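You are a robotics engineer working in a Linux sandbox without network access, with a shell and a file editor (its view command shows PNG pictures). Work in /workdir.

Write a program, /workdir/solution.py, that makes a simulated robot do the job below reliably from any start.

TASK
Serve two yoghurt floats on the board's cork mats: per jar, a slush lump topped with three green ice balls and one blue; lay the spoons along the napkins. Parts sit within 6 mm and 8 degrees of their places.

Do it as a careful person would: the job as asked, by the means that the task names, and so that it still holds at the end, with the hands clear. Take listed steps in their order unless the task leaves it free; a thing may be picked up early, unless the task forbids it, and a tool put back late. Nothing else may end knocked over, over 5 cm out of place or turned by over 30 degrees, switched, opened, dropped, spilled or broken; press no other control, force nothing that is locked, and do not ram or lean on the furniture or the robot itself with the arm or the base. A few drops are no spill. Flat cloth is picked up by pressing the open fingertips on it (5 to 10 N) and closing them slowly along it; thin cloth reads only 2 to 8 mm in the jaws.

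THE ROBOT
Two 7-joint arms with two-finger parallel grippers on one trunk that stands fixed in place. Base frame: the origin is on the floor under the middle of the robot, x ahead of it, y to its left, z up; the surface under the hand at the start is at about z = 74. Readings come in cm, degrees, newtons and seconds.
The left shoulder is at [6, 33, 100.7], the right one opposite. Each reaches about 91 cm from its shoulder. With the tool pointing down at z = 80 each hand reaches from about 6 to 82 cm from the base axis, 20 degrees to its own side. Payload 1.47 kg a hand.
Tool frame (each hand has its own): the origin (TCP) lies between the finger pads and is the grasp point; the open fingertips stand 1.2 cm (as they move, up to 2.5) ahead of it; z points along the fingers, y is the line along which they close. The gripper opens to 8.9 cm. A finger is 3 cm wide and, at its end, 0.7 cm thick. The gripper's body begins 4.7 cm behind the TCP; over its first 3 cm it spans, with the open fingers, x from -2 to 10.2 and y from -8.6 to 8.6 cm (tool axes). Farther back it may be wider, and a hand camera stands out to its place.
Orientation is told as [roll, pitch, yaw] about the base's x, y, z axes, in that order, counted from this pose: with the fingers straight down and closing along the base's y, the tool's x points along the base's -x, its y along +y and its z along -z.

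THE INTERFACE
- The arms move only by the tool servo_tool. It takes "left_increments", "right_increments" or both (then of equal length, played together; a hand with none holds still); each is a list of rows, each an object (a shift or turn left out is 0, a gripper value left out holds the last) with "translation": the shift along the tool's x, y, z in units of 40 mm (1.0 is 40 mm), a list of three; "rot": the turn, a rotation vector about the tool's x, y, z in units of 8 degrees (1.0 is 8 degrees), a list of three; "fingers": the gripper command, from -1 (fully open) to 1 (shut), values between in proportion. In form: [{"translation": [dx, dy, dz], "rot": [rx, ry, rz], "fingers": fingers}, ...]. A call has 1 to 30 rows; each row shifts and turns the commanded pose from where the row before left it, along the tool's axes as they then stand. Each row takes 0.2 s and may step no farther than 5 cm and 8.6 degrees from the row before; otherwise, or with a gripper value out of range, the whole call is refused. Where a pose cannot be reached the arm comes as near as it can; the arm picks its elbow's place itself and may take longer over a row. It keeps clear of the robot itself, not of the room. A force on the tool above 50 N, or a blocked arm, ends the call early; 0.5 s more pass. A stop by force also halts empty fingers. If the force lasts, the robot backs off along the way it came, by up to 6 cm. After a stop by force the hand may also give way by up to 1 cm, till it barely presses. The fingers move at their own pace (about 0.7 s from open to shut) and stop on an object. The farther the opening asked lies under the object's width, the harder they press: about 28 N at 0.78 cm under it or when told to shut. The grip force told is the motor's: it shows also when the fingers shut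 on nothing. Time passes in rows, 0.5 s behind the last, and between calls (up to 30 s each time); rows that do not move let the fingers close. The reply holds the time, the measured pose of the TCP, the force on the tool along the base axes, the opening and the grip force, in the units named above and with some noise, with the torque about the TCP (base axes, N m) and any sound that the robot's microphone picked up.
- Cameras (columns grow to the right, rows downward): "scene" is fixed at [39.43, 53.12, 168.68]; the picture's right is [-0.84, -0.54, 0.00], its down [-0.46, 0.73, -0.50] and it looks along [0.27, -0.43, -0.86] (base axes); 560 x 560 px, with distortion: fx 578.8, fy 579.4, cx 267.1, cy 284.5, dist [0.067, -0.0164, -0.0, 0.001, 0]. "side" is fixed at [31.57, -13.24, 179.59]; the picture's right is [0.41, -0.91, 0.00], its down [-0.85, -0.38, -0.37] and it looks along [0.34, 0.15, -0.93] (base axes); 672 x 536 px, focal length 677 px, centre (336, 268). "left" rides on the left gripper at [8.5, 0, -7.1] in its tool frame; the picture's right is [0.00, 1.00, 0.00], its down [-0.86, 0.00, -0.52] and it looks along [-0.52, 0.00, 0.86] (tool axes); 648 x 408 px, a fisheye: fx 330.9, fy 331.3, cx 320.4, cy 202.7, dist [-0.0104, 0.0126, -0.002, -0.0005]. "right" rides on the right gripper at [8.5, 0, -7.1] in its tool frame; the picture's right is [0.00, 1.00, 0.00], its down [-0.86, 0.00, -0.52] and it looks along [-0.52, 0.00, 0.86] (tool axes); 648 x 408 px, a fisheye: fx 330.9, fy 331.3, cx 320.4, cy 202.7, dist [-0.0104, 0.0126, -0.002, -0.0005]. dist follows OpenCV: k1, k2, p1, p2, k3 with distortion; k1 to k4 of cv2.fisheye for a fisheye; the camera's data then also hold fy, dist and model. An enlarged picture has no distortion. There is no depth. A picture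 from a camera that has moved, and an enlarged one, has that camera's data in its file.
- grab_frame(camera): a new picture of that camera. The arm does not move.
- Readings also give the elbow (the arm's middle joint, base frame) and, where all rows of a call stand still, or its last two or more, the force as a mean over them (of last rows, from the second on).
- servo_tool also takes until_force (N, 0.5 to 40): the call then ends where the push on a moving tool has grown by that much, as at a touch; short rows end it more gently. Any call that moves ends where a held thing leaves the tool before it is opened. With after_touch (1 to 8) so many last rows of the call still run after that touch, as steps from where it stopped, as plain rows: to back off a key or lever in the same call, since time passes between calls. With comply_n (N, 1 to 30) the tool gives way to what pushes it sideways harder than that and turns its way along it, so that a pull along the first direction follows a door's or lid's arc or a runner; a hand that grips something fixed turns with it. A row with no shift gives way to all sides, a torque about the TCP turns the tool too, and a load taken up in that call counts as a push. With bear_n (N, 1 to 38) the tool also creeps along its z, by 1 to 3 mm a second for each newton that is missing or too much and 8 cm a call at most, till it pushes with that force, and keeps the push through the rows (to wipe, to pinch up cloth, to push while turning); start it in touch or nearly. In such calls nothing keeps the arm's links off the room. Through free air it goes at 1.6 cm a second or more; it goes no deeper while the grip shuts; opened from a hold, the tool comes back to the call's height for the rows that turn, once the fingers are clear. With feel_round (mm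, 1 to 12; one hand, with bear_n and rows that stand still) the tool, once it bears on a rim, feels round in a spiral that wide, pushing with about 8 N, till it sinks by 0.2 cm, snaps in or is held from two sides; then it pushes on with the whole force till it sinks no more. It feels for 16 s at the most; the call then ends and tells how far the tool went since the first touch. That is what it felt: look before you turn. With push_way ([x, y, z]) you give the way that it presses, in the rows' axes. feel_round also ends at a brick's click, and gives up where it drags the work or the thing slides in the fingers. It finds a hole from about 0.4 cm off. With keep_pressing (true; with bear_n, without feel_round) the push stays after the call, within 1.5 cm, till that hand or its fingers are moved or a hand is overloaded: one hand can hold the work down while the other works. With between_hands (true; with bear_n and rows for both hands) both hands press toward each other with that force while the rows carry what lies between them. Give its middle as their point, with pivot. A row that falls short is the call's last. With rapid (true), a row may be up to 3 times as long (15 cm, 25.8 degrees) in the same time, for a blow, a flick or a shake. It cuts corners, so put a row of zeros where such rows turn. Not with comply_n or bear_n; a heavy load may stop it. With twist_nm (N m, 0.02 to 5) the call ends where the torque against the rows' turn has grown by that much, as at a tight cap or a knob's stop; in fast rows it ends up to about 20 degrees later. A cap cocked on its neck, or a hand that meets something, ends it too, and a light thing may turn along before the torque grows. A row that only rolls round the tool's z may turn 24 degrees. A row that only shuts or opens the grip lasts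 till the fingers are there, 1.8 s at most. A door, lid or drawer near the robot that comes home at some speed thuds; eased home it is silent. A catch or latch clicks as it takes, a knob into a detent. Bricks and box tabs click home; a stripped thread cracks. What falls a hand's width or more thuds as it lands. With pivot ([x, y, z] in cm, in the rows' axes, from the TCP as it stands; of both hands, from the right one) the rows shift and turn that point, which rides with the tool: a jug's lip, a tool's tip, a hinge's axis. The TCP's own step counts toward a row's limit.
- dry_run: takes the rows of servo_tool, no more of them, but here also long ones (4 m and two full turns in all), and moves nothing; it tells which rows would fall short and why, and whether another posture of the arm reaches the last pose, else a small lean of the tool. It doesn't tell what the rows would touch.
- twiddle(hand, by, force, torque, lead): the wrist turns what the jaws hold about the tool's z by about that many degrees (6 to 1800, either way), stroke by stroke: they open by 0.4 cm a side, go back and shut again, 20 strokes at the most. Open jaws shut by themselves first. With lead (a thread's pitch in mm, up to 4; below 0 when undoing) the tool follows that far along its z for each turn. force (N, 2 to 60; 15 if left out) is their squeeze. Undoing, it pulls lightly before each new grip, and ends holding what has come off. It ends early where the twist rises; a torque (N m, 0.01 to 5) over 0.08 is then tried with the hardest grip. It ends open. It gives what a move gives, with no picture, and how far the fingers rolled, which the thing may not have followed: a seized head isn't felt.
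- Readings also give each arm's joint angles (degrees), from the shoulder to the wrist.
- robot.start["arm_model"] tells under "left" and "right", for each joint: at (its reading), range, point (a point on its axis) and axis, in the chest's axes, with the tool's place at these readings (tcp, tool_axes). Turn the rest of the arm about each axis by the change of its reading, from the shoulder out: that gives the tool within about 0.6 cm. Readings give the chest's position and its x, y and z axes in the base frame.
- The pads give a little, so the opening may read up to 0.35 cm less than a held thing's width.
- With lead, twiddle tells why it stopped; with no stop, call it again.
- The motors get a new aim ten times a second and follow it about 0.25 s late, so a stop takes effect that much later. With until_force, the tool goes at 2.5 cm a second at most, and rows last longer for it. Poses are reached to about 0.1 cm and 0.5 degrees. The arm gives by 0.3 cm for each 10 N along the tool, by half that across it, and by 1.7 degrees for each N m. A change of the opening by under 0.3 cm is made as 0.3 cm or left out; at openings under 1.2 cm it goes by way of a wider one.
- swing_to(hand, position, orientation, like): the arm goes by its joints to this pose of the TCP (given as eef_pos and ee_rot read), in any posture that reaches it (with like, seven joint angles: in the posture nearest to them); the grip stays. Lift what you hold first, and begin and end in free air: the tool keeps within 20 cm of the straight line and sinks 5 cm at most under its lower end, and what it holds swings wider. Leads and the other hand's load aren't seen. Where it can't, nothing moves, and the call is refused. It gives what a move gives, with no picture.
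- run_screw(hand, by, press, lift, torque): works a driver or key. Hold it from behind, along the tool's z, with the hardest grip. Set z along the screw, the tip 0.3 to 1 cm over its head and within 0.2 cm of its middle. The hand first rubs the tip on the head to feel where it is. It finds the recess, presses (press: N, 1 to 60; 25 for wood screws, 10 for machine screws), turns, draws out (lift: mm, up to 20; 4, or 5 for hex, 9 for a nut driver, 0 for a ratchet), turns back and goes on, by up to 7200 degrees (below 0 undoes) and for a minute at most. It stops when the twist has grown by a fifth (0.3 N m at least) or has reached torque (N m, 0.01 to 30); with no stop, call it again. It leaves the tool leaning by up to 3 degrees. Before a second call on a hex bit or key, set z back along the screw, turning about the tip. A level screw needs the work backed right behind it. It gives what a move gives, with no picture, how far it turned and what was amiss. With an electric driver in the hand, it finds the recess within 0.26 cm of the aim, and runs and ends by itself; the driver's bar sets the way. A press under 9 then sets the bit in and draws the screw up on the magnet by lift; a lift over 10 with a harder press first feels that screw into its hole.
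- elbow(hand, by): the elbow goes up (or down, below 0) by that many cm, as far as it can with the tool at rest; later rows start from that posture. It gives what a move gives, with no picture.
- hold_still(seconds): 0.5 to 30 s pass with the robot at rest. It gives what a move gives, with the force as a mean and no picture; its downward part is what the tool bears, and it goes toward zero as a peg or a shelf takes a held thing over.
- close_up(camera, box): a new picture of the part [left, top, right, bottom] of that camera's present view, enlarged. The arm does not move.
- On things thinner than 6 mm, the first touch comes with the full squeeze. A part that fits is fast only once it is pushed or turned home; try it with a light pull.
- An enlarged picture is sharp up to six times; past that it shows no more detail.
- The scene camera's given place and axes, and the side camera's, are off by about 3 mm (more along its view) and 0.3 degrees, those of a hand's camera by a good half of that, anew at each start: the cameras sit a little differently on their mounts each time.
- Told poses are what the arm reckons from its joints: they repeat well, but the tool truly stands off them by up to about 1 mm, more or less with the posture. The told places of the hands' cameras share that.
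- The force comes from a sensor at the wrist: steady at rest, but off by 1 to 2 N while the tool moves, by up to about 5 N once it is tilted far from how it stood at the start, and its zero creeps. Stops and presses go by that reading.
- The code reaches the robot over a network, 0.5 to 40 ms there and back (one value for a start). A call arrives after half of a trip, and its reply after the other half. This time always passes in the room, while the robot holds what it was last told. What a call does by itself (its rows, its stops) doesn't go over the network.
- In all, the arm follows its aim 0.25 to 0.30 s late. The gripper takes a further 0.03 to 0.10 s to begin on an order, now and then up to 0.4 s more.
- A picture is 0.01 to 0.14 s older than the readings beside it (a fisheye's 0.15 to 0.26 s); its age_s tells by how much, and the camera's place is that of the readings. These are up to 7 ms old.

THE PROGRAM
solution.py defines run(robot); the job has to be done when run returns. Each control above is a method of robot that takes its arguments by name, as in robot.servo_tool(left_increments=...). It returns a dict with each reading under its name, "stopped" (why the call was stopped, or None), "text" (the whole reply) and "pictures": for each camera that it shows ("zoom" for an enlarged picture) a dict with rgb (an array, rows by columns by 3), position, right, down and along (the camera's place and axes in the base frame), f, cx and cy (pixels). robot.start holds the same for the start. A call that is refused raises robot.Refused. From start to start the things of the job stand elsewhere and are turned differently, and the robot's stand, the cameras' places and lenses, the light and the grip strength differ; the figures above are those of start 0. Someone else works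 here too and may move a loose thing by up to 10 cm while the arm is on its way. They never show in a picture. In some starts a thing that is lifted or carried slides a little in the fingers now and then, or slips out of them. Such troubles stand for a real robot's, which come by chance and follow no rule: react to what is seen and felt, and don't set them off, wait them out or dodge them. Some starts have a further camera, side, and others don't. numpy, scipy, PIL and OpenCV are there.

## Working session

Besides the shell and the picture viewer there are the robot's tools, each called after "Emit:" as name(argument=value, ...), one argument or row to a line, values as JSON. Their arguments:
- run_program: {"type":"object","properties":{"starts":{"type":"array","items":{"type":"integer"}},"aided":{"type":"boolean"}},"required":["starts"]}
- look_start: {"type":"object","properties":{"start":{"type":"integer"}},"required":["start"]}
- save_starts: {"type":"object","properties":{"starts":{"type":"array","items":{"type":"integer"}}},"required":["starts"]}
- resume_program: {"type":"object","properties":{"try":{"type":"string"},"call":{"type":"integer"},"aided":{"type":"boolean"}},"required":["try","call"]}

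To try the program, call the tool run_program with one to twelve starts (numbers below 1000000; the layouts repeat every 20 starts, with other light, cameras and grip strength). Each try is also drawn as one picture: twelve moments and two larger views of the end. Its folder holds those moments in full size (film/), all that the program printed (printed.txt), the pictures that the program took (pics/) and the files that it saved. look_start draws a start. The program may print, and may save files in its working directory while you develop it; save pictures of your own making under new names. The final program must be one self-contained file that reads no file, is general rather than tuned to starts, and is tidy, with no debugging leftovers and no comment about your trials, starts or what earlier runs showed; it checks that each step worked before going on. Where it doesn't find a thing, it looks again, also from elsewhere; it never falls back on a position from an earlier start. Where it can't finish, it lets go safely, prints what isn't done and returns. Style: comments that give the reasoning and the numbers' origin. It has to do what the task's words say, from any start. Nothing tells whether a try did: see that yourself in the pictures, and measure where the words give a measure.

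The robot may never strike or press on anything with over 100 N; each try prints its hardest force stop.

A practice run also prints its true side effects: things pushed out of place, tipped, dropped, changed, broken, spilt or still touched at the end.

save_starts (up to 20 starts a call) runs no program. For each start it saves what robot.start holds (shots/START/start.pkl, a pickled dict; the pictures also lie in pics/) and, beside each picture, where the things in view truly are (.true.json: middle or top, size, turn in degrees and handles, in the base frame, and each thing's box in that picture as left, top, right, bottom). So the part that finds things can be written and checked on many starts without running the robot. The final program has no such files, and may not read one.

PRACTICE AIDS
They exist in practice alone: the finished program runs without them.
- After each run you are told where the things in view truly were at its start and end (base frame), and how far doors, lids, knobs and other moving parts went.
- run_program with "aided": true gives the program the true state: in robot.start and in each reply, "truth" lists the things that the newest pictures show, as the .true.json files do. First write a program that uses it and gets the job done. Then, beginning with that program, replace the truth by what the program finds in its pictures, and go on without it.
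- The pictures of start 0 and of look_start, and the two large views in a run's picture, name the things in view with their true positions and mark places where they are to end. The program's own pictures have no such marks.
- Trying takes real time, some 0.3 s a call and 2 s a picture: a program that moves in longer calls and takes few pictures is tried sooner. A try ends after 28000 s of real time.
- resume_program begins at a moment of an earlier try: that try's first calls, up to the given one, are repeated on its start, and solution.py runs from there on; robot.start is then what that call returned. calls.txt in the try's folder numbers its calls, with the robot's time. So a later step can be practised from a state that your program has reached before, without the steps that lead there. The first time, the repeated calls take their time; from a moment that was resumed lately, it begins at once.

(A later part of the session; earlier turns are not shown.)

```bash
cd /workdir && cat src/e_plan.py
```

```text
# ---------------------------------------------------------------------------------------------
# What stands on the table, and the choice of hand, hold and way.

ABOVE_RIM = 0.2               # the fingers don't fit into a jar with a load: they stop this high
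BETWEEN_FORKS = -2.8          # v of the one place where a spoon on its rest can be taken
LOW_TOP, REST_TOP = TABLE + 0.9, TABLE + 2.5
HEADINGS = np.arange(0.0, 360.0, 15.0)


@dataclass
class Jaws:
    """Openings for one kind of thing.  Ice and slush dent when they are squeezed by more than
    about 0.2 cm, however little force the motor tells, so they are held by opening, not by force."""
    wide: float               # on the way down to it
    asked: float              # to hold it
    holding: tuple            # what the opening reads with it in the grip
    loose: float              # to let it go


JAWS = {"jar": Jaws(OPEN, 0.0, (7.1, 8.3), OPEN), "lump": Jaws(6.6, 4.72, (4.4, 5.2), 5.6),
        "green": Jaws(4.0, 2.25, (2.0, 2.6), 3.0), "spoon": Jaws(2.6, 0.0, (0.5, 1.4), 2.2)}
JAWS["blue"] = JAWS["green"]


@dataclass
class Goal:
    place: np.ndarray
    jar: Thing = None         # the jar that the thing goes into, if any


@dataclass
class Hold:
    """How the hand stands to a thing."""
    middle: np.ndarray        # the thing's middle in the tool frame
    heading: float            # for a spoon, counted from the spoon's yaw
    tilt: float
    roll: float
    cost: float
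    family: tuple             # a thing taken by one hold can be put down by any of its family


def holds(kind):
    """The holds for a kind of thing.  Tilting adds reach, about 4 cm for each 10 degrees."""
    end = tip(np.mean(JAWS[kind].holding))
    found = []

    def add(on_thing, in_tool, headings, tilt, roll, cost, family):
        axes = tool_axes([0.0, 0.0, 0.0, headings[0], tilt, roll])
        middle = np.array(in_tool) - np.array(on_thing) @ axes
        found.extend(Hold(middle, heading, tilt, roll, cost, family) for heading in headings)

    for tilt in np.arange(-24.0, 49.0, 8.0) if kind == "spoon" else np.arange(0.0, 41.0, 8.0):
        sin, cos = np.sin(np.radians(tilt)), np.cos(np.radians(tilt))
        cost = (tilt / 24.0) ** 2
        if kind == "jar":
            # As near the belly as the rim allows: there is room for 5.55 cm behind the tips.
            below_rim = min(5.1, (5.55 - 3.33 * sin) / cos)
            add((0, 0, HALF[kind] - below_rim), (0, 0, end), HEADINGS, tilt, 0.0, 2 * cost, tilt)
        elif kind == "lump":
            # By its upper half, so that it hangs well into the jar's mouth before it is let go.
            add((0, 0, 0.5 * PAD * sin - 0.1), (0, 0, end), HEADINGS, tilt, 0.0, 2 * cost, tilt)
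        elif kind in BALLS:
            # The pads' lowest corners go 0.95 below its middle, or less if it lies in a hollow.
            for low, extra in ((0.95, 0.0), (0.55, 1.5)):
                depth = min(0.8, (low - PAD * (1.0 - sin) * sin) / cos)
                if depth > 0.3:
                    add((0, 0, 0), (-PAD * sin, 0, end - depth), HEADINGS, tilt, 0.0,
                        cost + extra, None)
        else:
            # By the handle, the pads' lowest corners 0.2 above its underside.  Beside a jar the
            # gripper is too wide, so it has to stand or lean toward one end of the spoon.
            for v, heading, roll in itertools.product((BETWEEN_FORKS, -5.4, -0.2), (90.0, 270.0),
                                                      (0.0, -10.0, 10.0)):
                add((0, v, PAD * abs(sin) - 0.3 + 0.01 * abs(roll)), (0, 0, end), [heading], tilt,
                    roll, 0.5 * cost + 0.15 * abs(roll) + 0.3 * abs(v - BETWEEN_FORKS),
                    (v, heading, tilt, roll))
    return found


class Room:
    """What is known to stand on the table."""

    def __init__(self):
        self.things, self.board, self.card = [], None, None
        self.area = None          # the map's cells in which things can lie
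        self.clutter = {}         # the distance from other things, by their height

    def loose(self, kind):
        return [thing for thing in self.things if thing.kind == kind and not thing.served]

    def map_clutter(self, views, bare):
        """Whatever is neither bare table nor known is the dish or the mould, both 0.9 high, or
        the spoons' wooden rest, whose forks are 2.5 high."""
        taken = ~bare & self.area & (over_box(self.board, BOARD, level(TABLE)) > 1.5)
        wood = taken & (top_view(views, "red", TABLE) > 0.25)
        for thing in self.things:
            # Seen from the side, a thing also hides some of the table beside it.
            distance = thing.beside(level(TABLE)) - {"jar": 3.5, "lump": 1.5}.get(thing.kind, 1.0)
            if thing.kind == "jar":
                wood &= distance > 0.0
            if thing.kind == "jar" or taken[(distance > 0.0) & (distance < 0.8)].mean() < 0.5:
                taken &= distance > 0.0
        self.clutter = {}
        for top, region in ((LOW_TOP, ndimage.binary_closing(taken, iterations=4)),
                            (REST_TOP, wood)):
            region = ndimage.binary_opening(region, np.ones((6, 6)))
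            if region.any():
                self.clutter[top] = CELL * (ndimage.distance_transform_edt(~region) - 1.0)

    def resting(self, kind, place):
        """The place with the height that a thing has when it lies there."""
        def within(top, point):
            return top in self.clutter and self.clutter[top][cells(point)] < 0.0

        point = to_room(place, [0.0, BETWEEN_FORKS if kind == "spoon" else 0.0, 0.0])
        if over_box(self.board, BOARD, point) < 0.0:
            on_mat = min(apart(to_own(self.board, point), (u, 0.0)) for u in MATS) < (
                2.3 if kind in BALLS else 0.8 if kind == "jar" else 0.0)
            floor = BOARD_TOP - MAT_DEPTH * on_mat
        elif kind == "spoon" and within(REST_TOP, point):
            floor = TABLE + 1.6
        else:                                     # the dish's floor and the mould's hollows
            floor = TABLE + 0.45 * (kind != "jar" and within(LOW_TOP, point))
        return np.r_[place[:2], floor + HALF[kind], place[3]]

    def on_rest(self, kind, place):
        return (kind == "spoon" and place[2] > TABLE + 1.3
                and over_box(self.board, BOARD, place[:3]) > 0.0)

    def clearance(self, points, skip=()):
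        """The distance of each point from all but the things (or clutter heights) to skip.
        Heights are known better than outlines, so room above a flat thing counts five times."""
        def over(top):
            return 5.0 * (points[..., 2] - top)

        room = over(-np.inf if TABLE in skip else TABLE)
        if self.board is not None:
            room = np.minimum(room, corner(over_box(self.board, BOARD, points), over(BOARD_TOP)))
        for top, distance in self.clutter.items():
            if top not in skip:
                room = np.minimum(room, corner(distance[cells(points)], over(top)))
        if self.card is not None:
            u, v, z = np.moveaxis(to_own(self.card, points), -1, 0)
            lean = np.radians(CARD_LEAN)
            before = corner(z * np.sin(lean) - u * np.cos(lean), np.abs(v) - CARD_HALF)
            room = np.minimum(room, corner(before, z - CARD_HEIGHT))
        low, high = points.reshape(-1, 3).min(0) - 12.0, points.reshape(-1, 3).max(0) + 12.0
        for thing in self.things:
            if thing in skip or (thing.place[:3] < low).any() or (thing.place[:3] > high).any():
                continue
            above = points[..., 2] - thing.place[2] - HALF[thing.kind]
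            room = np.minimum(room, corner(thing.beside(points), 2.0 * above))
        return room

    def room_at(self, poses, cloud, skip=()):
        """The least clearance of a cloud of tool-frame points at each pose."""
        return self.clearance(carried(poses, cloud), skip).min(1)


def pose_for(arm, kind, hold, goal, middle=None):
    """The pose in which the hand takes or lets go a thing at the goal."""
    heading = hold.heading + (goal.place[3] if kind == "spoon" else 0.0)
    bearing = arm.bearing(goal.place)
    pose = pose_with(goal.place[:3], hold.middle if middle is None else middle,
                     bearing + wrap(heading - bearing), hold.tilt, hold.roll)
    if goal.jar is not None:
        corner_of_pad = tool_axes(pose) @ [-PAD, 0.0, tip(JAWS[kind].asked)]
        pose[2] = goal.jar.place[2] + HALF["jar"] + ABOVE_RIM - corner_of_pad[2]
    return pose


def rate(room, arm, poses, cloud, skip=()):
    """How well each pose suits the arm: 0 at best, -inf if it is out of reach or has no room.
    All obstacles stand on the table, so the way straight down to a free pose is free."""
    slack = np.minimum(arm.slack(poses), arm.slack([raised(pose) for pose in poses]))
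    clear = np.zeros(len(poses))
    if (slack > 0.0).any():
        clear[slack > 0.0] = room.room_at(poses[slack > 0.0], cloud, skip)
    twist = np.abs(poses[:, 3] - arm.bearing(poses))
    score = -(2.0 * np.maximum(1.5 - clear, 0.0) ** 2 + 0.5 * np.maximum(2.0 - slack, 0.0)
              + (twist / 150.0) ** 2)
    return np.where(clear > 0.15, score, -np.inf)


def ranked(room, arm, thing, goal, choices, middle=None):
    """The best (score, hold) of each family for the thing at the goal."""
    jaws = JAWS[thing.kind]
    skip = [thing] + [other for other in room.things if goal.jar and other.served]
    if room.on_rest(thing.kind, goal.place):
        choices = [hold for hold in choices if hold.family[0] == BETWEEN_FORKS]
        skip.append(REST_TOP)
    poses = np.array([pose_for(arm, thing.kind, hold, goal, middle) for hold in choices])
    cloud = np.vstack(gripper(jaws.wide) + gripper(np.mean(jaws.holding))[0:8:4])
    scores = rate(room, arm, poses, cloud, skip)
    best = {}
    for score, hold in zip(scores - [hold.cost for hold in choices], choices):
        if score > best.get(hold.family, (-np.inf,))[0]:
            best[hold.family] = score, hold
    return best


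@dataclass
class Plan:
    score: float
    arm: Arm
    thing: Thing
    hold: Hold
    goal: Goal


def plan_move(room, arms, things, goal):
    """The best way to bring one of the things to the goal.  If no hand can do it well in one go,
    the plan ends at a free spot of the table from which it can be taken anew."""
    kind = things[0].kind
    choices = holds(kind)

    def options(thing, at):
        return [ranked(room, arm, thing, at, choices) for arm in arms]

    def join(thing, first, last, at):
        plans = [Plan(score + put[family][0], arm, thing, hold, at)
                 for arm, take, put in zip(arms, first, last)
                 for family, (score, hold) in take.items() if family in put]
        return max(plans, key=lambda plan: plan.score, default=Plan(-np.inf, None, thing, None, at))

    takes = {thing: options(thing, Goal(thing.place)) for thing in things}
    puts = options(things[0], goal)
    best = max((join(thing, takes[thing], puts, goal) for thing in things),
               key=lambda plan: plan.score)
    detour = 8.0              # what a second handling costs, in the units of the scores
    if best.score < -detour:
        thing = max(things, key=lambda thing: max(
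            [score for take in takes[thing] for score, _ in take.values()], default=-np.inf))
        for spot in itertools.islice(free_spots(room, thing, goal), 60 if kind == "spoon" else 8):
            there = options(thing, spot)
            first = join(thing, takes[thing], there, spot)
            first.score += join(thing, there, puts, goal).score - detour
            best = max(best, first, key=lambda plan: plan.score)
    return best if np.isfinite(best.score) else None


def free_spots(room, thing, goal):
    """Bare spots where both hands reach, on which the thing can be set down for a moment."""
    points = np.array(list(itertools.product(np.arange(32.0, 70.0, 3.0), np.arange(-24.0, 25.0, 3.0),
                                             [TABLE])))
    spare = room.clearance(points, (TABLE, thing)) - RADIUS[thing.kind]
    spare[~room.area[cells(points)]] = 0.0
    merit = np.minimum(spare, 3.5) - 0.05 * np.hypot(points[:, 0] - 45.0, 2.0 * points[:, 1])
    for k in np.argsort(-merit):
        if spare[k] > 1.0:
            for yaw in np.arange(0.0, 360.0, 30.0) if thing.kind == "spoon" else [0.0]:
                yield Goal(np.r_[points[k, :2], TABLE + HALF[thing.kind], yaw])


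def shifts_within(most, step):
    """A grid of level shifts of at most that length."""
    line = np.arange(-most, most + step / 2, step)
    grid = np.array(list(itertools.product(line, line, [0.0])))
    return grid[np.linalg.norm(grid, axis=1) <= most]


def distances(points, place):
    return np.linalg.norm(points[..., :2] - place[:2], axis=-1)


def drop_point(goal, balls):
    """The goal moved by a little, so that a ball falling there passes the rim and the other
    balls by as much as it can: a graze would send it across the jar."""
    points, radius = goal.place[:3] + shifts_within(0.6, 0.02), RADIUS["green"]
    spare = [MOUTH - 0.1 - radius - distances(points, goal.jar.place)]
    spare += [distances(points, ball.place) - 2.0 * radius for ball in balls]
    best = np.argmax(np.min(spare, 0).clip(max=0.3) - 0.1 * distances(points, goal.place))
    return Goal(np.r_[points[best], goal.place[3]], goal.jar)


def useful_shifts(jar, targets):
    """Shifts that bring the things in a jar nearer to their targets, as (thing, shift), the best
    first.  Balls go round the axis, all the same way, as far as the glass and the others allow."""
    axis, found = jar.place, []
    turns = [direction(axis, thing.place) - direction(axis, target)
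             for thing, target in targets.items()]
    common = direction(np.zeros(2), unit(np.array(turns)).sum(0))
    for (thing, target), most in itertools.product(targets.items(), (0.8, 0.5, 0.3)):
        shifts = shifts_within(most, 0.05)
        points, radius = thing.place[:3] + shifts, apart(target, axis)
        turn = common + wrap(direction(axis, points) - direction(axis, target) - common)
        error = (distances(points, axis) - radius) ** 2 + (radius * np.radians(turn)) ** 2
        length = np.linalg.norm(shifts, axis=1)
        free = (length > 0.12) & (distances(points, axis) < max(AT_WALL, apart(thing.place, axis)) + 0.03)
        for other, part in itertools.product(targets.keys() - {thing}, (0.5, 1.0)):
            touching = min(2.0 * RADIUS[thing.kind], apart(thing.place, other.place))
            free &= distances(thing.place[:3] + part * shifts, other.place) > touching - 0.01
        gain = (error[length.argmin()] - error) * free
        if gain.max() > 0.03:
            found.append((gain.max(), thing, shifts[gain.argmax()]))
    return [(thing, shift) for _, thing, shift in sorted(found, key=lambda item: -item[0])]


def touches(rolls):
    """The ways in which the shut fingertips can rest on a thing, as columns: heading from the
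    bearing, tilt, roll, the touching point's x and y in the tool frame, and how far beside the
    thing's top that is.  Leaning fingers touch with their lowest edge; on a ball also with
    their end face, and then the last number is NaN."""
    found = []
    for turn, tilt, roll in itertools.product(np.arange(-135.0, 136.0, 15.0), np.arange(-16.0, 33.0, 8.0),
                                              np.arange(-24.0, 25.0, 8.0)):
        xs, ys = (-1.2, -0.6, 0.0, 0.6, 1.2), (-0.3, 0.0, 0.3)
        found += itertools.product([turn], [tilt], [roll], [-PAD * np.sign(tilt)] if tilt else xs,
                                   [0.7 * np.sign(roll)] if roll else ys, [0.0] if rolls else (0.0, 0.5, 1.0))
        if rolls and 0.0 < np.hypot(tilt, roll) < 26.0:
            found += itertools.product([turn], [tilt], [roll], xs, ys, [np.nan])
    return np.array(found).T


def plan_stroke(arm, jar, thing, others, by):
    """First and last pose of a stroke that shifts a thing within a jar, with the shut fingertips
    resting on it; None if the fingers don't fit.  A lump is dragged along, while a ball rolls
    and so goes half as far as the fingers."""
    rolls, up = thing.kind in BALLS, np.array([0.0, 0.0, 1.0])
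    turn, tilt, roll, x, y, back = touches(rolls)
    heading, flat, back = arm.bearing(jar.place) + turn, np.isnan(back), np.nan_to_num(back)
    normal = np.where(flat[:, None], -tool_axes(pose_with(0.0, up, heading, tilt, roll))[..., 2], up)
    rolled = rolls * (normal[:, 2:] * by - np.outer(normal @ by, up))
    touch = thing.place[:3] + HALF[thing.kind] * normal - rolled / 2 - back[:, None] * unit(heading)
    first = pose_with(touch, np.c_[x, y, np.full_like(x, tip(0.0))], heading, tilt, roll)
    last = first + np.c_[by + rolled, np.zeros_like(rolled)]
    sideways = np.abs(unit(heading + 90.0) @ by)
    cost = (0.2 * np.abs(x) + (1.0 + flat) * (tilt ** 2 + 2.0 * roll ** 2) / 400.0
            + np.abs(heading - arm.aim[3]) / 180.0
            + back * (0.3 + sideways)             # a drag beside its middle would turn the lump
            + rolls * 2.0 * np.maximum(np.abs(y) + sideways / 2 - 0.4, 0.0))
    slack = np.minimum(arm.slack(first), arm.slack(shifted(last, 5.0 * up)))
    cost += 0.5 * np.maximum(1.5 - slack, 0.0)
    order = np.flatnonzero(slack > 0.0)
    order = order[cost[order].argsort()]
    cloud = np.vstack([gripper(0.0)[k] for k in (0, 1, 2, 4, 5, 6)])
    for part in np.array_split(order, 6):         # the cheapest first: this takes long
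        points = np.hstack([carried(first[part], cloud), carried(last[part], cloud)])
        inside = points[..., 2] < jar.place[2] + HALF["jar"] + 0.5
        spare = MOUTH - (distances(points, jar.place) * inside).max(1)
        for ball in others:
            gap = np.linalg.norm(points - ball.place[:3], axis=2).min(1) - RADIUS[ball.kind]
            spare = np.minimum(spare, 2.0 * gap)
        if (spare > 0.15).any():
            best = part[np.argmax(5.0 * np.minimum(spare, 0.45) - cost[part] - 99.0 * (spare <= 0.15))]
            return first[best], last[best]
    return None


def route(room, arm, goal, cloud, heights, tilts, skip=()):
    """Waypoints to a pose: up, across and down, as low and as straight as there is room for, and
    on the way tilted by no more than the first of the tilts that the arm's reach allows."""
    start = arm.aim
    across = unit(direction(start, goal) + 90.0)
    ways = sorted(itertools.product(heights, (0.0, -8.0, 8.0, -15.0, 15.0, -24.0, 24.0), tilts,
                                    (0.5, 0.25, 0.75)),
                  key=lambda way: way[0] + 0.12 * abs(way[1]))
    best = -np.inf, None
    for height, aside, tilt, part in ways:
        first, last = raised(start, height), raised(goal, height)
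        middle = shifted(first + part * (last - first), aside * across)
        bent = aside or middle[4] > tilt
        middle[4] = min(middle[4], tilt)
        poses = np.vstack([np.linspace(a, b, 3 + int(np.abs(b - a).max() / 2.0))
                           for a, b in ((first, middle), (middle, last))])
        room_left = room.room_at(poses, cloud, skip)
        # Where the way begins or ends in a tight place, it need not be roomier than that.
        margin = min(room_left.min() - min(1.5, room_left[0], room_left[-1]) + 0.2,
                     arm.slack(poses).min() + 0.8)
        if margin > best[0]:
            best = margin, [first, middle, last, goal] if bent else [first, last, goal]
        if margin > 0.0:
            break
    return best[1]
```

```bash
cd /workdir && sed -n 1,290p src/f_job.py
```

```text
# ---------------------------------------------------------------------------------------------
# The job.

# Places of the left camera (x, y, heading, tilt) that between them show the working area; the
# right one takes their mirror images, in an order that keeps the two hands apart.
SURVEY = ((44.0, 38.0, 0.0, 18.0), (69.0, 38.0, 0.0, 26.0), (70.0, 12.0, -10.0, 26.0),
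          (45.0, 12.0, -10.0, 18.0))
SURVEY_ORDER = ((0, 0), (1, 1), (2, 1), (1, 2), (0, 3), (3, 0))
SURVEY_HEIGHT = 111.0
OVER_JAR = 19.0               # from this far above a jar's middle the fingers clear its rim


@dataclass(eq=False)
class Slot:
    """One place of the finished dish, as an offset from the board or from a jar's slot."""
    name: str
    kind: str
    offset: tuple
    jar: "Slot" = None
    waiting: tuple = None     # a ball's offset until its jar is full
    thing: Thing = None

    def goal(self, board, waiting=False):
        jar = self.jar and self.jar.thing
        base = board if jar is None else np.r_[jar.place[:3], board[3]]
        return Goal(np.r_[to_room(base, self.waiting if waiting else self.offset), board[3]], jar)

    def error(self, board):
        return apart(self.thing.place, self.goal(board).place)


def recipe():
    """The slots in the card's order."""
    jars = [Slot(f"jar {n}", "jar", (u, 0.0, HALF["jar"] - MAT_DEPTH)) for n, u in enumerate(MATS, 1)]
    lumps = [Slot(f"lump in {jar.name}", "lump", (0.0, 0.0, LUMP_IN_JAR), jar) for jar in jars]
    on_lump = [0.0, 0.0, LUMP_IN_JAR + HALF["lump"] + HALF["green"]]
    balls = [Slot(f"{kind} ball in {jar.name}", kind, TOPPING_RADIUS * unit(angle) + on_lump, jar,
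                  AT_WALL * unit(waiting) + on_lump)
             for jar in jars for kind, angle, waiting in TOPPING]
    spoons = [Slot(f"spoon {n}", "spoon", ((box[0] + box[1]) / 2, 0.1, HALF["spoon"]))
              for n, box in enumerate(NAPKINS, 1)]
    return jars + lumps + balls + spoons


@dataclass
class Load:
    """A thing in the fingers."""
    arm: Arm
    thing: Thing
    hold: Hold
    middle: np.ndarray        # its middle in the tool frame

    def place(self):
        pose = self.arm.aim
        return np.r_[pose[:3] + tool_axes(pose) @ self.middle, pose[3] - self.hold.heading]

    def points(self):
        return to_room(self.place(), skin(self.thing.kind))


class Job:
    def __init__(self, robot):
        self.robot, self.link = robot, Link(robot)
        self.arms = [Arm(self.link, hand) for hand in HANDS]
        self.room, self.slots = Room(), recipe()
        self.tuning = {}          # for each arm, its camera's shift and colour cast
        self.load = None

    def note(self, *what):
        pass

    # Looking.

    def photo(self, arm):
        arm.settle()
        picture = self.robot.grab_frame(camera=arm.hand)["pictures"][arm.hand]
        return View(picture, arm.aim, arm.gap)

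    def look(self, arm):
        return self.photo(arm).calibrate(*self.tuning[arm])

    def sweep(self):
        """Views of the whole table; the first sweep also calibrates the cameras."""
        photos = {arm: {} for arm in self.arms}
        for arm in self.arms:
            if arm.askew():
                self.park(arm)
        for pair in SURVEY_ORDER:
            ways = {}
            for arm, k in zip(self.arms, pair):
                x, y, heading, tilt = SURVEY[k]
                side = SIDE[arm.hand]
                pose = pose_with([x, side * y, SURVEY_HEIGHT], CAMERA, side * heading, tilt)
                ways[arm] = arm.steps([pose], 4.0)
            if self.link.play(ways):
                raise Trouble("an arm was stopped while looking the table over")
            for arm, k in zip(self.arms, pair):
                if k not in photos[arm]:
                    photos[arm][k] = self.photo(arm)
        views = []
        for arm in self.arms:
            own = list(photos[arm].values())
            if arm not in self.tuning:
                shift = fit(own, finger_outline, [0.0] * 3, [0.5] * 3, [0.3] * 3).place
                self.tuning[arm] = shift, table_cast(own)
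            views += [view.calibrate(*self.tuning[arm]) for view in own]
        return views

    def hide_jars(self, view):
        for thing in self.room.things:
            if thing.kind == "jar" and thing.served:
                view.hide(to_room(thing.place, skin("jar")))

    def survey(self):
        """Note anew where everything lies that is not served yet."""
        room, views = self.room, self.sweep()
        bare, room.area = bare_table(views)
        room.card = find_card(views, room.area)
        if room.card is not None:
            room.area &= over_box(room.card, (0.0, 99.0, -CARD_HALF, CARD_HALF), level(TABLE)) > 1.0
        for view in views:
            hide_card(view, room.card)
            self.hide_jars(view)
        yaws = np.arange(0.0, 360.0, 6.0) if room.board is None else (
            room.board[3] + np.arange(-48.0, 49.0, 6.0))
        board = find_board(views, room.area, yaws)
        if board is None:
            raise Trouble("the board is not in view")
        room.board = board
        known = {kind: [thing.place for thing in room.loose(kind)] for kind in KINDS}
        room.things = [thing for thing in room.things if thing.served]
        for kind in KINDS:
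            count = sum(slot.kind == kind for slot in self.missing())
            if count:
                places = [place for place in find(views, kind, room.area, known=known[kind])
                          if all(apart(place, thing.place) > 1.5 for thing in room.things if thing.served)]
                room.things += [Thing(kind, place) for place in places[:count]]
        room.map_clutter(views, bare)
        for thing in room.things:
            if not thing.served:
                thing.place = room.resting(thing.kind, thing.place)

    def overlook(self, arm, point, height, heading=None):
        """A view straight down on a point, from at least that far above it."""
        heading = arm.aim[3] if heading is None else heading
        options = np.array(list(itertools.product(np.arange(-180.0, 181.0, 15.0),
                                                  (16.0, 24.0, 32.0, 40.0), (0.0, 2.0, 4.0))))
        poses = np.array([pose_with(point + [0.0, 0.0, height + higher], CAMERA, heading + turn, tilt)
                          for turn, tilt, higher in options])
        gap = None if self.load else OPEN
        scores = rate(self.room, arm, poses, *self.bulk(arm, gap))
        scores -= np.abs(options - [0.0, 16.0, 0.0]) @ [0.02, 0.02, 0.1]
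        if not np.isfinite(scores.max()):
            raise Trouble("no view from above can be reached")
        self.travel(arm, poses[scores.argmax()], gap)
        return self.look(arm)

    def holding(self, look):
        """Whether the load is in the fingers.  Round ice and slush the jaws read the same as when
        they are empty, so there only a look can tell."""
        arm, kind = self.load.arm, self.load.thing.kind
        low, high = JAWS[kind].holding
        if look and JAWS[kind].asked and slide_of(self.look(arm), kind, self.load.middle) is None:
            return False
        return low < arm.gap < high

    # Moving.

    def bulk(self, arm, gap=None):
        """The hand with its load as tool-frame points, and the things that are part of it."""
        cloud = np.vstack(gripper(arm.gap if gap is None else gap))
        if self.load is None:
            return cloud, ()
        held = (self.load.points() - arm.aim[:3]) @ tool_axes(arm.aim)
        return np.vstack([cloud, held]), (self.load.thing,)

    def go(self, arm, *way, step=4.0, gap=None):
        """Move through free air, and make sure of having arrived with the load."""
        stopped = arm.move(*way, step=step, gap=gap)
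        if self.load and not self.holding(look=stopped):
            raise Trouble(f"the {self.load.thing.kind} slipped out of the fingers")
        if stopped or np.linalg.norm(arm.measured()[:3] - way[-1][:3]) > 1.5:
            raise Trouble(f"the {arm.hand} arm did not arrive: {stopped}")

    def go_round(self, arm, pose, gap=None):
        """Go to a pose by a way that keeps clear of everything."""
        # Tilted further at mid range, the tool lines up with the forearm and the wrist flips.
        heights, step = (TRAVEL, TRAVEL + 5.0), 4.0
        tilts = (24.0, 90.0) if apart(arm.aim, pose) > 12.0 else (90.0,)
        if self.load and self.load.thing.kind == "jar":       # low and gently, for it is full
            hanging = arm.aim[2] - self.load.points()[:, 2].min()
            heights, step = hanging + BOARD_TOP + np.array([0.9, 2.3, 4.3, 10.3]), 2.0
            tilts = (90.0,)
        cloud, skip = self.bulk(arm, gap)
        first, *way = route(self.room, arm, pose, cloud, heights, tilts, skip)
        if first[2] > arm.aim[2] + 0.1:
            self.go(arm, first, step=step / 2)
        self.go(arm, *way, step=step, gap=gap)

    def travel(self, arm, pose, gap=None):
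        """The same, with a second try in the arm's best posture.  A swing would spill a jar."""
        try:
            self.go_round(arm, pose, gap)
        except OutOfReach:
            if self.load and self.load.thing.kind == "jar":
                raise
            arm.rise(arm.home[2])
            arm.swing_home()
            self.go_round(arm, pose, gap)

    def park(self, arm):
        """Stand aside, high and on the arm's own side."""
        if np.abs(arm.aim - arm.home).max() > 2.0:
            self.travel(arm, arm.home, OPEN)
        if arm.askew():
            arm.swing_home()

    def make_ready(self, arm):
        """Leave the table to this arm, in a posture from which it reaches all of its range."""
        for other in self.arms:
            if other is not arm or arm.askew():
                self.park(other)

    def nearest_arm(self, place):
        return min(self.arms, key=lambda arm: apart(arm.shoulder, place))

    # Taking and putting.

    def take(self, plan):
        arm, thing, kind = plan.arm, plan.thing, plan.thing.kind
        jaws = JAWS[kind]

        def grasp():
            return pose_for(arm, kind, plan.hold, Goal(thing.place))

        def sighted(views):
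            found = refit(views, kind, thing.place)
            if found is None:
                raise Trouble(f"the {kind} is not where it was")
            return self.room.resting(kind, found.place)

        self.make_ready(arm)
        if kind == "jar":         # only from straight above does its rim show evenly all round
            far = self.overlook(arm, thing.place[:3], OVER_JAR, grasp()[3])
        else:
            self.travel(arm, raised(grasp()), OPEN)
            far = self.look(arm)
        thing.place = sighted([far])
        # A second look, with the fingertips just above it, is as late as a look can be.
        above = {"jar": 7.0, "spoon": 5.0}.get(kind, 3.5)
        self.travel(arm, shifted(grasp(), [0.0, 0.0, above]), max(jaws.wide, 5.0))
        near = self.look(arm)
        place = sighted([near])
        if apart(place, thing.place) > 0.5:
            thing.place = place
        elif kind != "jar":
            thing.place = sighted([far, near])
        pose = grasp()
        self.go(arm, shifted(pose, [0.0, 0.0, above - 0.7]), gap=jaws.wide)
        if arm.feel(pose, 4.0, 0.3):
            if arm.aim[2] > pose[2] + 0.45:
                raise Trouble(f"the fingers met something on the way down to the {kind}")
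            arm.move(shifted(arm.aim, [0.0, 0.0, 0.3]))
        arm.grip(jaws.asked)
        arm.settle()
        middle = (thing.place[:3] - arm.aim[:3]) @ tool_axes(arm.aim)
        self.load = Load(arm, thing, plan.hold, middle * [1.0, 0.0, 1.0])     # the jaws centre it
        if not self.holding(look=False):
            raise Trouble(f"the fingers missed the {kind}")

    def put_pose(self, goal):
        """The best pose for the load at the goal."""
        load = self.load
        kind, family = load.thing.kind, load.hold.family
        choices = [hold for hold in holds(kind) if hold.family == family]
        best = ranked(self.room, load.arm, load.thing, goal, choices, load.middle)
        if not best:
            raise Trouble(f"the {kind} can't be brought to its place")
        return pose_for(load.arm, kind, best[family][1], goal, load.middle)

    def release(self):
        arm, thing = self.load.arm, self.load.thing
        thing.place, self.load = self.load.place(), None
        arm.grip(JAWS[thing.kind].loose)
        self.go(arm, shifted(arm.aim, [0.0, 0.0, 6.5 if thing.kind == "jar" else 3.0]), step=1.5)

    def set_down(self, pose):
        """Lower the load till it stands, and let it go."""
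```

```bash
cd /workdir && sed -n 290,560p src/f_job.py; cat dev/wrap.py; cat dev/d2.py; cat dev/rep.sh; cat dev/ed.py; cat build.sh
```

```text
        """Lower the load till it stands, and let it go."""
        arm, kind = self.load.arm, self.load.thing.kind
        near = shifted(pose, [0.0, 0.0, 0.9])
        met = arm.feel(near, 4.0, 0.4)
        if not met:
            arm.trim(near)
            met = arm.feel(shifted(pose, [0.0, 0.0, -0.6]), 2.0, 0.1)
        self.note("down", met, arm.aim - pose)
        if met and arm.aim[2] > pose[2] + 1.5:
            raise Trouble(f"the {kind} met something on the way down")
        self.release()

    def put_on_table(self, goal):
        pose = self.put_pose(goal)
        self.travel(self.load.arm, shifted(pose, [0.0, 0.0, 2.0]))
        self.set_down(pose)

    def put_on_board(self, slot):
        room, arm = self.room, self.load.arm
        pose = self.put_pose(slot.goal(room.board))
        self.travel(arm, shifted(pose, [0.0, 0.0, 2.0 if slot.kind == "jar" else 9.0]))
        view = self.look(arm)
        view.hide(self.load.points())
        self.hide_jars(view)
        board = fit_board([view], room.board, 0.6)
        self.note("board", board.place - room.board, board.agree, board.cover)
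        if board.agree < 0.5 or apart(board.place, room.board) > 0.6:
            raise Trouble("the board is not where it was")
        self.set_down(pose)

    def put_in_jar(self, slot):
        load, room, jar = self.load, self.room, slot.jar.thing
        arm = load.arm
        view = self.overlook(arm, jar.place[:3], OVER_JAR, self.put_pose(slot.goal(room.board))[3])
        slide = slide_of(view, slot.kind, load.middle)
        self.note("inhand", load.middle, slide, slide_of.last.agree)
        if slide is None:
            raise Trouble(f"the {slot.kind} is not in the fingers")
        if abs(slide) > 0.3:      # less than that is within the measure's scatter
            load.middle[2] += slide
        view.hide(load.points())
        self.sight_jar(view, jar)
        goal = slot.goal(room.board)
        if slot.kind in BALLS:
            goal = drop_point(goal, self.balls_in(slot.jar))
        pose = self.put_pose(goal)
        above = shifted(pose, [0.0, 0.0, 2.5 if slot.kind == "lump" else 0.8])
        self.go(arm, raised(above, min(arm.aim[2], TRAVEL)), above, step=2.0)
        if arm.feel(pose, 3.0, 0.2):
            self.note("touch", arm.aim - pose)
            pose[2] = arm.aim[2] + 0.1
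        arm.trim(pose)
        self.note("aim", load.place()[:3] - jar.place[:3], goal.place[:2] - jar.place[:2], [round(apart(o.thing.place, load.place()), 2) for o in self.within(slot.jar)[1:] if o.thing])
        self.release()

    # Checking and mending.

    def within(self, jar_slot):
        """The slots of a jar, the lump's first."""
        return [slot for slot in self.slots if slot.jar is jar_slot]

    def balls_in(self, jar_slot):
        return [slot.thing for slot in self.within(jar_slot)[1:] if slot.thing]

    def sight_jar(self, view, jar):
        rim = fit([view], outline_of("jar"), jar.place, (1.0, 1.0, 0.0, 0.0), (2.0, 2.0, 0.02, 0.04))
        self.note("rim", (rim.place - jar.place)[:2], rim.agree, rim.cover)
        if rim.agree < 0.6:
            raise Trouble("a jar is not where it was")
        jar.place[:2] = rim.place[:2]

    def check_on_board(self, arm, slot, within):
        """Look at a served jar or spoon.  If it is not that near its place, it is loose again."""
        room, thing, goal = self.room, slot.thing, slot.goal(self.room.board).place
        view = self.overlook(arm, goal[:3], OVER_JAR if slot.kind == "jar" else 24.0)
        found = refit([view], slot.kind, goal, 1.0)
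        if found is None:
            slot.thing, thing.served = None, False
            raise Trouble(f"the {slot.kind} is not where it was put")
        thing.place = room.resting(slot.kind, found.place)
        turned = abs(wrap(thing.place[3] - goal[3])) * (slot.kind == "spoon")
        self.note("check", slot.name, thing.place - goal, turned)
        if apart(thing.place, goal) > within or turned > 12.0 * within:
            slot.thing, thing.served = None, False

    def look_into(self, arm, jar, heading):
        """The places of the balls in a jar, by kind; while there are none, that of its lump."""
        view = self.overlook(arm, jar.place[:3], OVER_JAR, heading)
        self.sight_jar(view, jar)
        mouth = np.hypot(MAP_X - jar.place[0], MAP_Y - jar.place[1]) < MOUTH - 0.5
        floor = jar.place[2] + LUMP_IN_JAR + HALF["lump"]
        seen = {kind: find([view], kind, mouth, floor) for kind in BALLS}
        if not any(seen.values()):
            seen["lump"] = find_sunk_lump(view, jar.place)
        return seen

    def take_stock(self, arm, jar_slot):
        """See what lies in a jar, and match it to the jar's slots."""
        room, jar, within = self.room, jar_slot.thing, self.within(jar_slot)
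        known = [slot.kind for slot in within if slot.thing]
        for turn in (0.0, 90.0):      # if something seems to be gone, another side may show it
            seen = self.look_into(arm, jar, arm.aim[3] + turn * np.sign(arm.bearing(jar.place) - arm.aim[3]))
            if all(len(places) >= known.count(kind) for kind, places in seen.items()):
                break
        # Balls can't pass one another, so they are matched in their order from the blue one on.
        blue_goal = within[-1].goal(room.board).place
        blue = (seen["blue"] or [blue_goal])[0]

        def after(first, place):
            return (direction(jar.place, place) - direction(jar.place, first)) % 360.0

        for kind, places in seen.items():
            slots = [slot for slot in within if slot.kind == kind]
            goals = [slot.goal(room.board).place for slot in slots]
            misfit = [[(after(blue, place) - after(blue_goal, goal)) ** 2 for place in places]
                      for goal in goals]
            for slot in slots:
                slot.thing = None
            for i, j in zip(*optimize.linear_sum_assignment(misfit)):
                slots[i].thing = Thing(kind, np.r_[places[j][:2], goals[i][2:]], True)
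        self.note("stock", *[(slot.thing.place - jar.place)[:2] for slot in within if slot.thing], "off", *[round(slot.error(room.board), 2) for slot in within if slot.thing])

    def stroke(self, arm, kind, first, last):
        """Rest the shut fingertips lightly on what lies under the first pose, and draw them on."""
        self.travel(arm, raised(first), 0.0)
        self.go(arm, shifted(first, [0.0, 0.0, 4.0 if kind == "lump" else 2.5]), step=2.0)
        near = shifted(first, [0.0, 0.0, 0.5])
        met = arm.feel(near, 2.5, 0.2)
        if not met:
            arm.trim(near)
            met = arm.feel(shifted(first, [0.0, 0.0, -0.6]), 1.5, 0.07)
        f0 = np.array(arm.read("contact_force")); z0 = arm.aim[2] - first[2]
        if met:
            # The stop leaves the fingers barely touching; each 0.1 cm deeper adds some 1.5 N.
            arm.move(shifted(arm.aim, [0.0, 0.0, -0.15 if kind == "lump" else -0.07]))
            f1 = np.array(arm.read("contact_force"))
            arm.feel(arm.aim + last - first, 5.0, 0.1)
            self.note("stroke", first[3:], (last - first)[:3], z0, f0[2], f1[2], np.array(arm.read("contact_force")))
        else:
            self.note("no stroke", met, z0, f0)
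        arm.rise(TRAVEL)

    def next_stroke(self, arm, jar_slot):
        """The stroke that does a jar most good, or None.  Till the last ball is in, the others
        belong against the glass, to leave room for those that are still to fall."""
        (lump, *tops), balls = self.within(jar_slot), self.balls_in(jar_slot)
        waiting = 0 < len(balls) < len(tops)
        targets = {slot.thing: slot.goal(self.room.board, waiting).place
                   for slot in (tops if balls else [lump]) if slot.thing}
        close = 0.2 if waiting else 0.3 if balls else 0.25
        if any(apart(thing.place, target) > close for thing, target in targets.items()):
            for thing, by in useful_shifts(jar_slot.thing, targets):
                poses = plan_stroke(arm, jar_slot.thing, thing, set(balls) - {thing}, by)
                if poses is not None:
                    return thing.kind, *poses
            self.note("stuck")
        return None

    def tend(self, arm, jar_slot):
        """Look into a jar and shift what lies amiss, stroke by stroke."""
        if apart(arm.shoulder, jar_slot.thing.place) > 73.0:      # it would have to lean much
            arm = self.nearest_arm(jar_slot.thing.place)
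        self.make_ready(arm)
        self.take_stock(arm, jar_slot)
        for _ in range(24):
            stroke = self.next_stroke(arm, jar_slot)
            if stroke is None:
                break
            self.stroke(arm, *stroke)
            self.take_stock(arm, jar_slot)

    def review(self):
        """Look at all that is served: it may have been moved, or something has fallen in."""
        for slot in self.slots:
            if slot.thing and slot.jar is None:
                arm = self.nearest_arm(slot.thing.place)
                self.make_ready(arm)
                self.check_on_board(arm, slot, 0.5)
                if slot.kind == "jar" and slot.thing:
                    self.tend(arm, slot)

    # The steps.

    def serve(self, slot):
        """One attempt at a slot, or at the first leg of it."""
        room = self.room
        things, goal = room.loose(slot.kind), slot.goal(room.board)
        if not things:
            raise Trouble(f"no {slot.kind} is in view")
        in_the_way = [thing for thing in things if apart(thing.place, goal.place) < 4.0]
        plan = plan_move(room, self.arms, in_the_way or things, goal)
        if plan is None:
            raise Trouble(f"no {slot.kind} can be reached")
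        self.note("plan", slot.name, plan.arm.hand, plan.thing.place, plan.hold.family, plan.hold.heading, plan.hold.tilt, plan.score)
        self.take(plan)
        if plan.goal is not goal:
            self.put_on_table(plan.goal)
        elif slot.jar is None:
            self.put_on_board(slot)
            slot.thing, plan.thing.served = plan.thing, True
            self.check_on_board(plan.arm, slot, 0.35)
        else:
            self.put_in_jar(slot)
            slot.thing = plan.thing
            room.things.remove(plan.thing)
            lacking = len(self.missing())
            self.tend(plan.arm, slot.jar)
            if len(self.missing()) > lacking:
                raise Trouble(f"the {slot.kind} did not land in the jar")

    def clear_hands(self):
        """Put a load back where it came from, or else straight down, and raise the open hands."""
        if self.load and self.holding(look=True):
            try:
                self.put_on_table(Goal(self.load.thing.place))
            except Trouble:
                if self.load:
                    arm = self.load.arm
                    arm.feel(shifted(arm.aim, [0.0, 0.0, TABLE - arm.aim[2]]), 3.0, 0.3)
                    self.release()
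        self.load = None
        for arm in self.arms:
            arm.sync()
            if 0.3 < arm.gap and arm.aim[2] < TRAVEL - 1.0:
                arm.grip(min(arm.gap + 1.0, OPEN))
            arm.rise(TRAVEL + 5.0)
            arm.grip(OPEN)

    def missing(self):
        return [slot for slot in self.slots if slot.thing is None]

    def run(self):
        attempts = 36             # 14 things, some of them handled twice
        for _ in range(8):
            try:
                self.clear_hands()
                self.survey()
                self.review()
                while self.missing() and attempts:
                    attempts -= 1
                    self.serve(self.missing()[0])
                self.review()
                if not (self.missing() and attempts):
                    break
            except (Trouble, self.robot.Refused) as trouble:
                print(f"Looking again: {trouble}.")
        with contextlib.suppress(Trouble, self.robot.Refused):
            self.clear_hands()
            for arm in self.arms:
                self.park(arm)
        names = [slot.name for slot in self.slots
                 if slot.thing is None or slot.error(self.room.board) > 0.55]
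        print("Not done: " + ", ".join(names) if names else "Both floats are served.")


def run(robot):
    Job(robot).run()


# dev wrapper
import json, time, traceback
np.set_printoptions(precision=2, suppress=True, linewidth=200)
LOG = []
NOTES = open('notes.txt', 'w')
_init = Trouble.__init__
def _noted(self, *a):
    _init(self, *a)
    if not isinstance(self, OutOfReach): print('TROUBLE', *a, file=NOTES)
Trouble.__init__ = _noted
class DevJob(Job):
    def photo(self, arm):
        arm.settle()
        d = self.robot.grab_frame(camera=arm.hand)
        import inspect
        fr = [f.function for f in inspect.stack()[1:5]]
        LOG.append(dict(hand=arm.hand, pose=arm.aim.tolist(), gap=arm.gap, truth=d.get('truth'), by=fr, t=d.get('time_s'),
                        tuning=[np.array(a).tolist() for a in self.tuning[arm]] if arm in self.tuning else None,
                        load=self.load and [self.load.thing.kind, self.load.middle.tolist(), self.load.hold.heading],
                        board=None if self.room.board is None else self.room.board.tolist(),
                        slots=[None if s.thing is None else s.thing.place.tolist() for s in self.slots]))
        return View(d["pictures"][arm.hand], arm.aim, arm.gap)
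    def note(self, *what):
        print(f"[{len(LOG)} t{self.link.reading['time_s']:.0f}]", *[round(float(w), 2) if isinstance(w, (float, np.floating)) else tuple(map(float, w)) if isinstance(w, tuple) else w for w in what], file=NOTES, flush=True)
    def survey(self):
        super().survey()
        self.note("survey", self.room.board, [sum(t.kind == k for t in self.room.things) for k in KINDS])
    def take(self, plan):
        super().take(plan)
        self.note("took", plan.thing.place, self.load.middle, plan.arm.gap, plan.arm.read("grip_force"))
    def release(self):
        a = self.load.arm
        self.note("release", a.aim, a.gap, a.read("grip_force"), np.array(a.read("contact_force")))
        super().release()
    def clear_hands(self):
        self.note("clear", *[a.gap for a in self.arms], self.link.reading.get("text", "")[:0])
        super().clear_hands()
_servo = Link.play
def servo(self, rows, gap=None, **o):
    try: st = _servo(self, rows, gap, **o)
    except OutOfReach:
        print("   short:", *[f'{a.hand} {w[-1].round()} {a.aim.round()} {np.round(a.read("joint angles"))} {a.slack(w[-1]):.1f}' for a, w in rows.items()], [v[-70:] for k, v in self.reading.items() if "out of reach" in k], file=NOTES)
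        raise
    snd = [l for l in self.reading["text"].splitlines() if "sound" in l.lower() or "heard" in l.lower()]
    if (st and "until_force" not in o) or snd: print("   servo:", st, snd, self.reading["time_s"], file=NOTES)
    return st
Link.play = servo
_swing = Arm.swing_home
def swing(self):
    print("   swing", self.hand, self.aim, self.read("joint angles"), file=NOTES); _swing(self)
Arm.swing_home = swing
def run(robot):
    try:
        DevJob(robot).run()
    except Exception:
        traceback.print_exc(file=NOTES); print('CRASH', traceback.format_exc()[-300:])
    json.dump(LOG, open('log.json', 'w'))
from data import *
import lib as S,time
from mont import mont
np.set_printoptions(precision=2,suppress=True,linewidth=220)
NAME={'glass jar':'jar','slush lump':'lump','green ice ball':'green','blue ice ball':'blue','float spoon':'spoon','serving board':'board'}
def getlog(run):
    run=run if run.startswith('/') else '/workdir/runs/'+run
    log=json.load(open(run+'/log.json'))
    fs=sorted(f for f in glob.glob(run+'/pics/*.png') if not os.path.basename(f).startswith('000'))
    assert len(fs)==len(log),(run,len(fs),len(log))
    tun={}
    for l,f in zip(log,fs):
        l['file']=f
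        if l['tuning']: tun[l['hand']]=l['tuning']
    for l in log: l['tuning']=tun.get(l['hand'])
    return log
def view(l,cal=True):
    v=S.View(load(l['file']),np.array(l['pose']),l['gap'])
    return v.calibrate(*map(np.array,l['tuning'])) if cal else v
def sweep(log,i=0):
    out=[]
    for h in S.HANDS:
        vs=[view(l,False) for l in log[i:i+8] if l['hand']==h]
        f=S.fit(vs,S.finger_outline,[0,0,0],[.5,.5,.5],[.3,.3,.3]);c=S.table_cast(vs)
        out+=[v.calibrate(f.place,c) for v in vs]
    return out
def truths(l,kind): return [np.r_[t['centre'],t['yaw']] for t in l['truth'] or [] if NAME.get(t['name'])==kind]
def crop(v,p,r,size=300):
    c=v.project(np.array(p[:3],float));k=r*v.picture['f']/np.linalg.norm(v.eye-p[:3]);s=size/(2*k)
    M=np.array([[s,0,size/2-s*c[0]],[0,s,size/2-s*c[1]]])
    im=cv2.warpAffine(np.asarray(v.picture['rgb'])[...,::-1].copy(),M,(size,size),flags=cv2.INTER_CUBIC)
    def draw(edges,col=(0,0,255)):
        for e in edges:
            for q in v.project(e.points)[::2]: cv2.circle(im,tuple(np.rint(M@np.r_[q,1]).astype(int)),1,col,-1)
    return im,draw
#!/bin/bash
cd /workdir/dev; R=$(ls -d ../runs/$1_start*); python3 ev.py $R; for r in $R; do grep -E "TROUBLE|short|stuck|servo|no stroke|touch|Error" $r/notes.txt | cut -c1-${2:-170} | head -8 | sed "s|^|${r##*start} |"; done
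def sub(f,a,b,n=1):
    s=open(f).read();assert s.count(a)>=1,(f,a);open(f,'w').write(s.replace(a,b) if n==0 else s.replace(a,b,n))
def span(f,a,b,new):
    s=open(f).read();i=s.index(a);j=s.index(b,i);open(f,'w').write(s[:i]+new+s[j:])
A,B,C,D,E_,F=['/workdir/src/'+n+'.py' for n in ('a_head','b_arm','c_view','d_find','e_plan','f_job')]
W='/workdir/dev/wrap.py'
#!/bin/sh
# build.sh -> final file; build.sh dev -> with logging wrapper.  lib.py is always the plain library
cd /workdir; cat src/[a-z]_*.py > dev/lib.py; cp dev/lib.py solution.py
[ "$1" = dev ] && cat dev/wrap.py >> solution.py
python3 -c "import ast;ast.parse(open('solution.py').read())"
```

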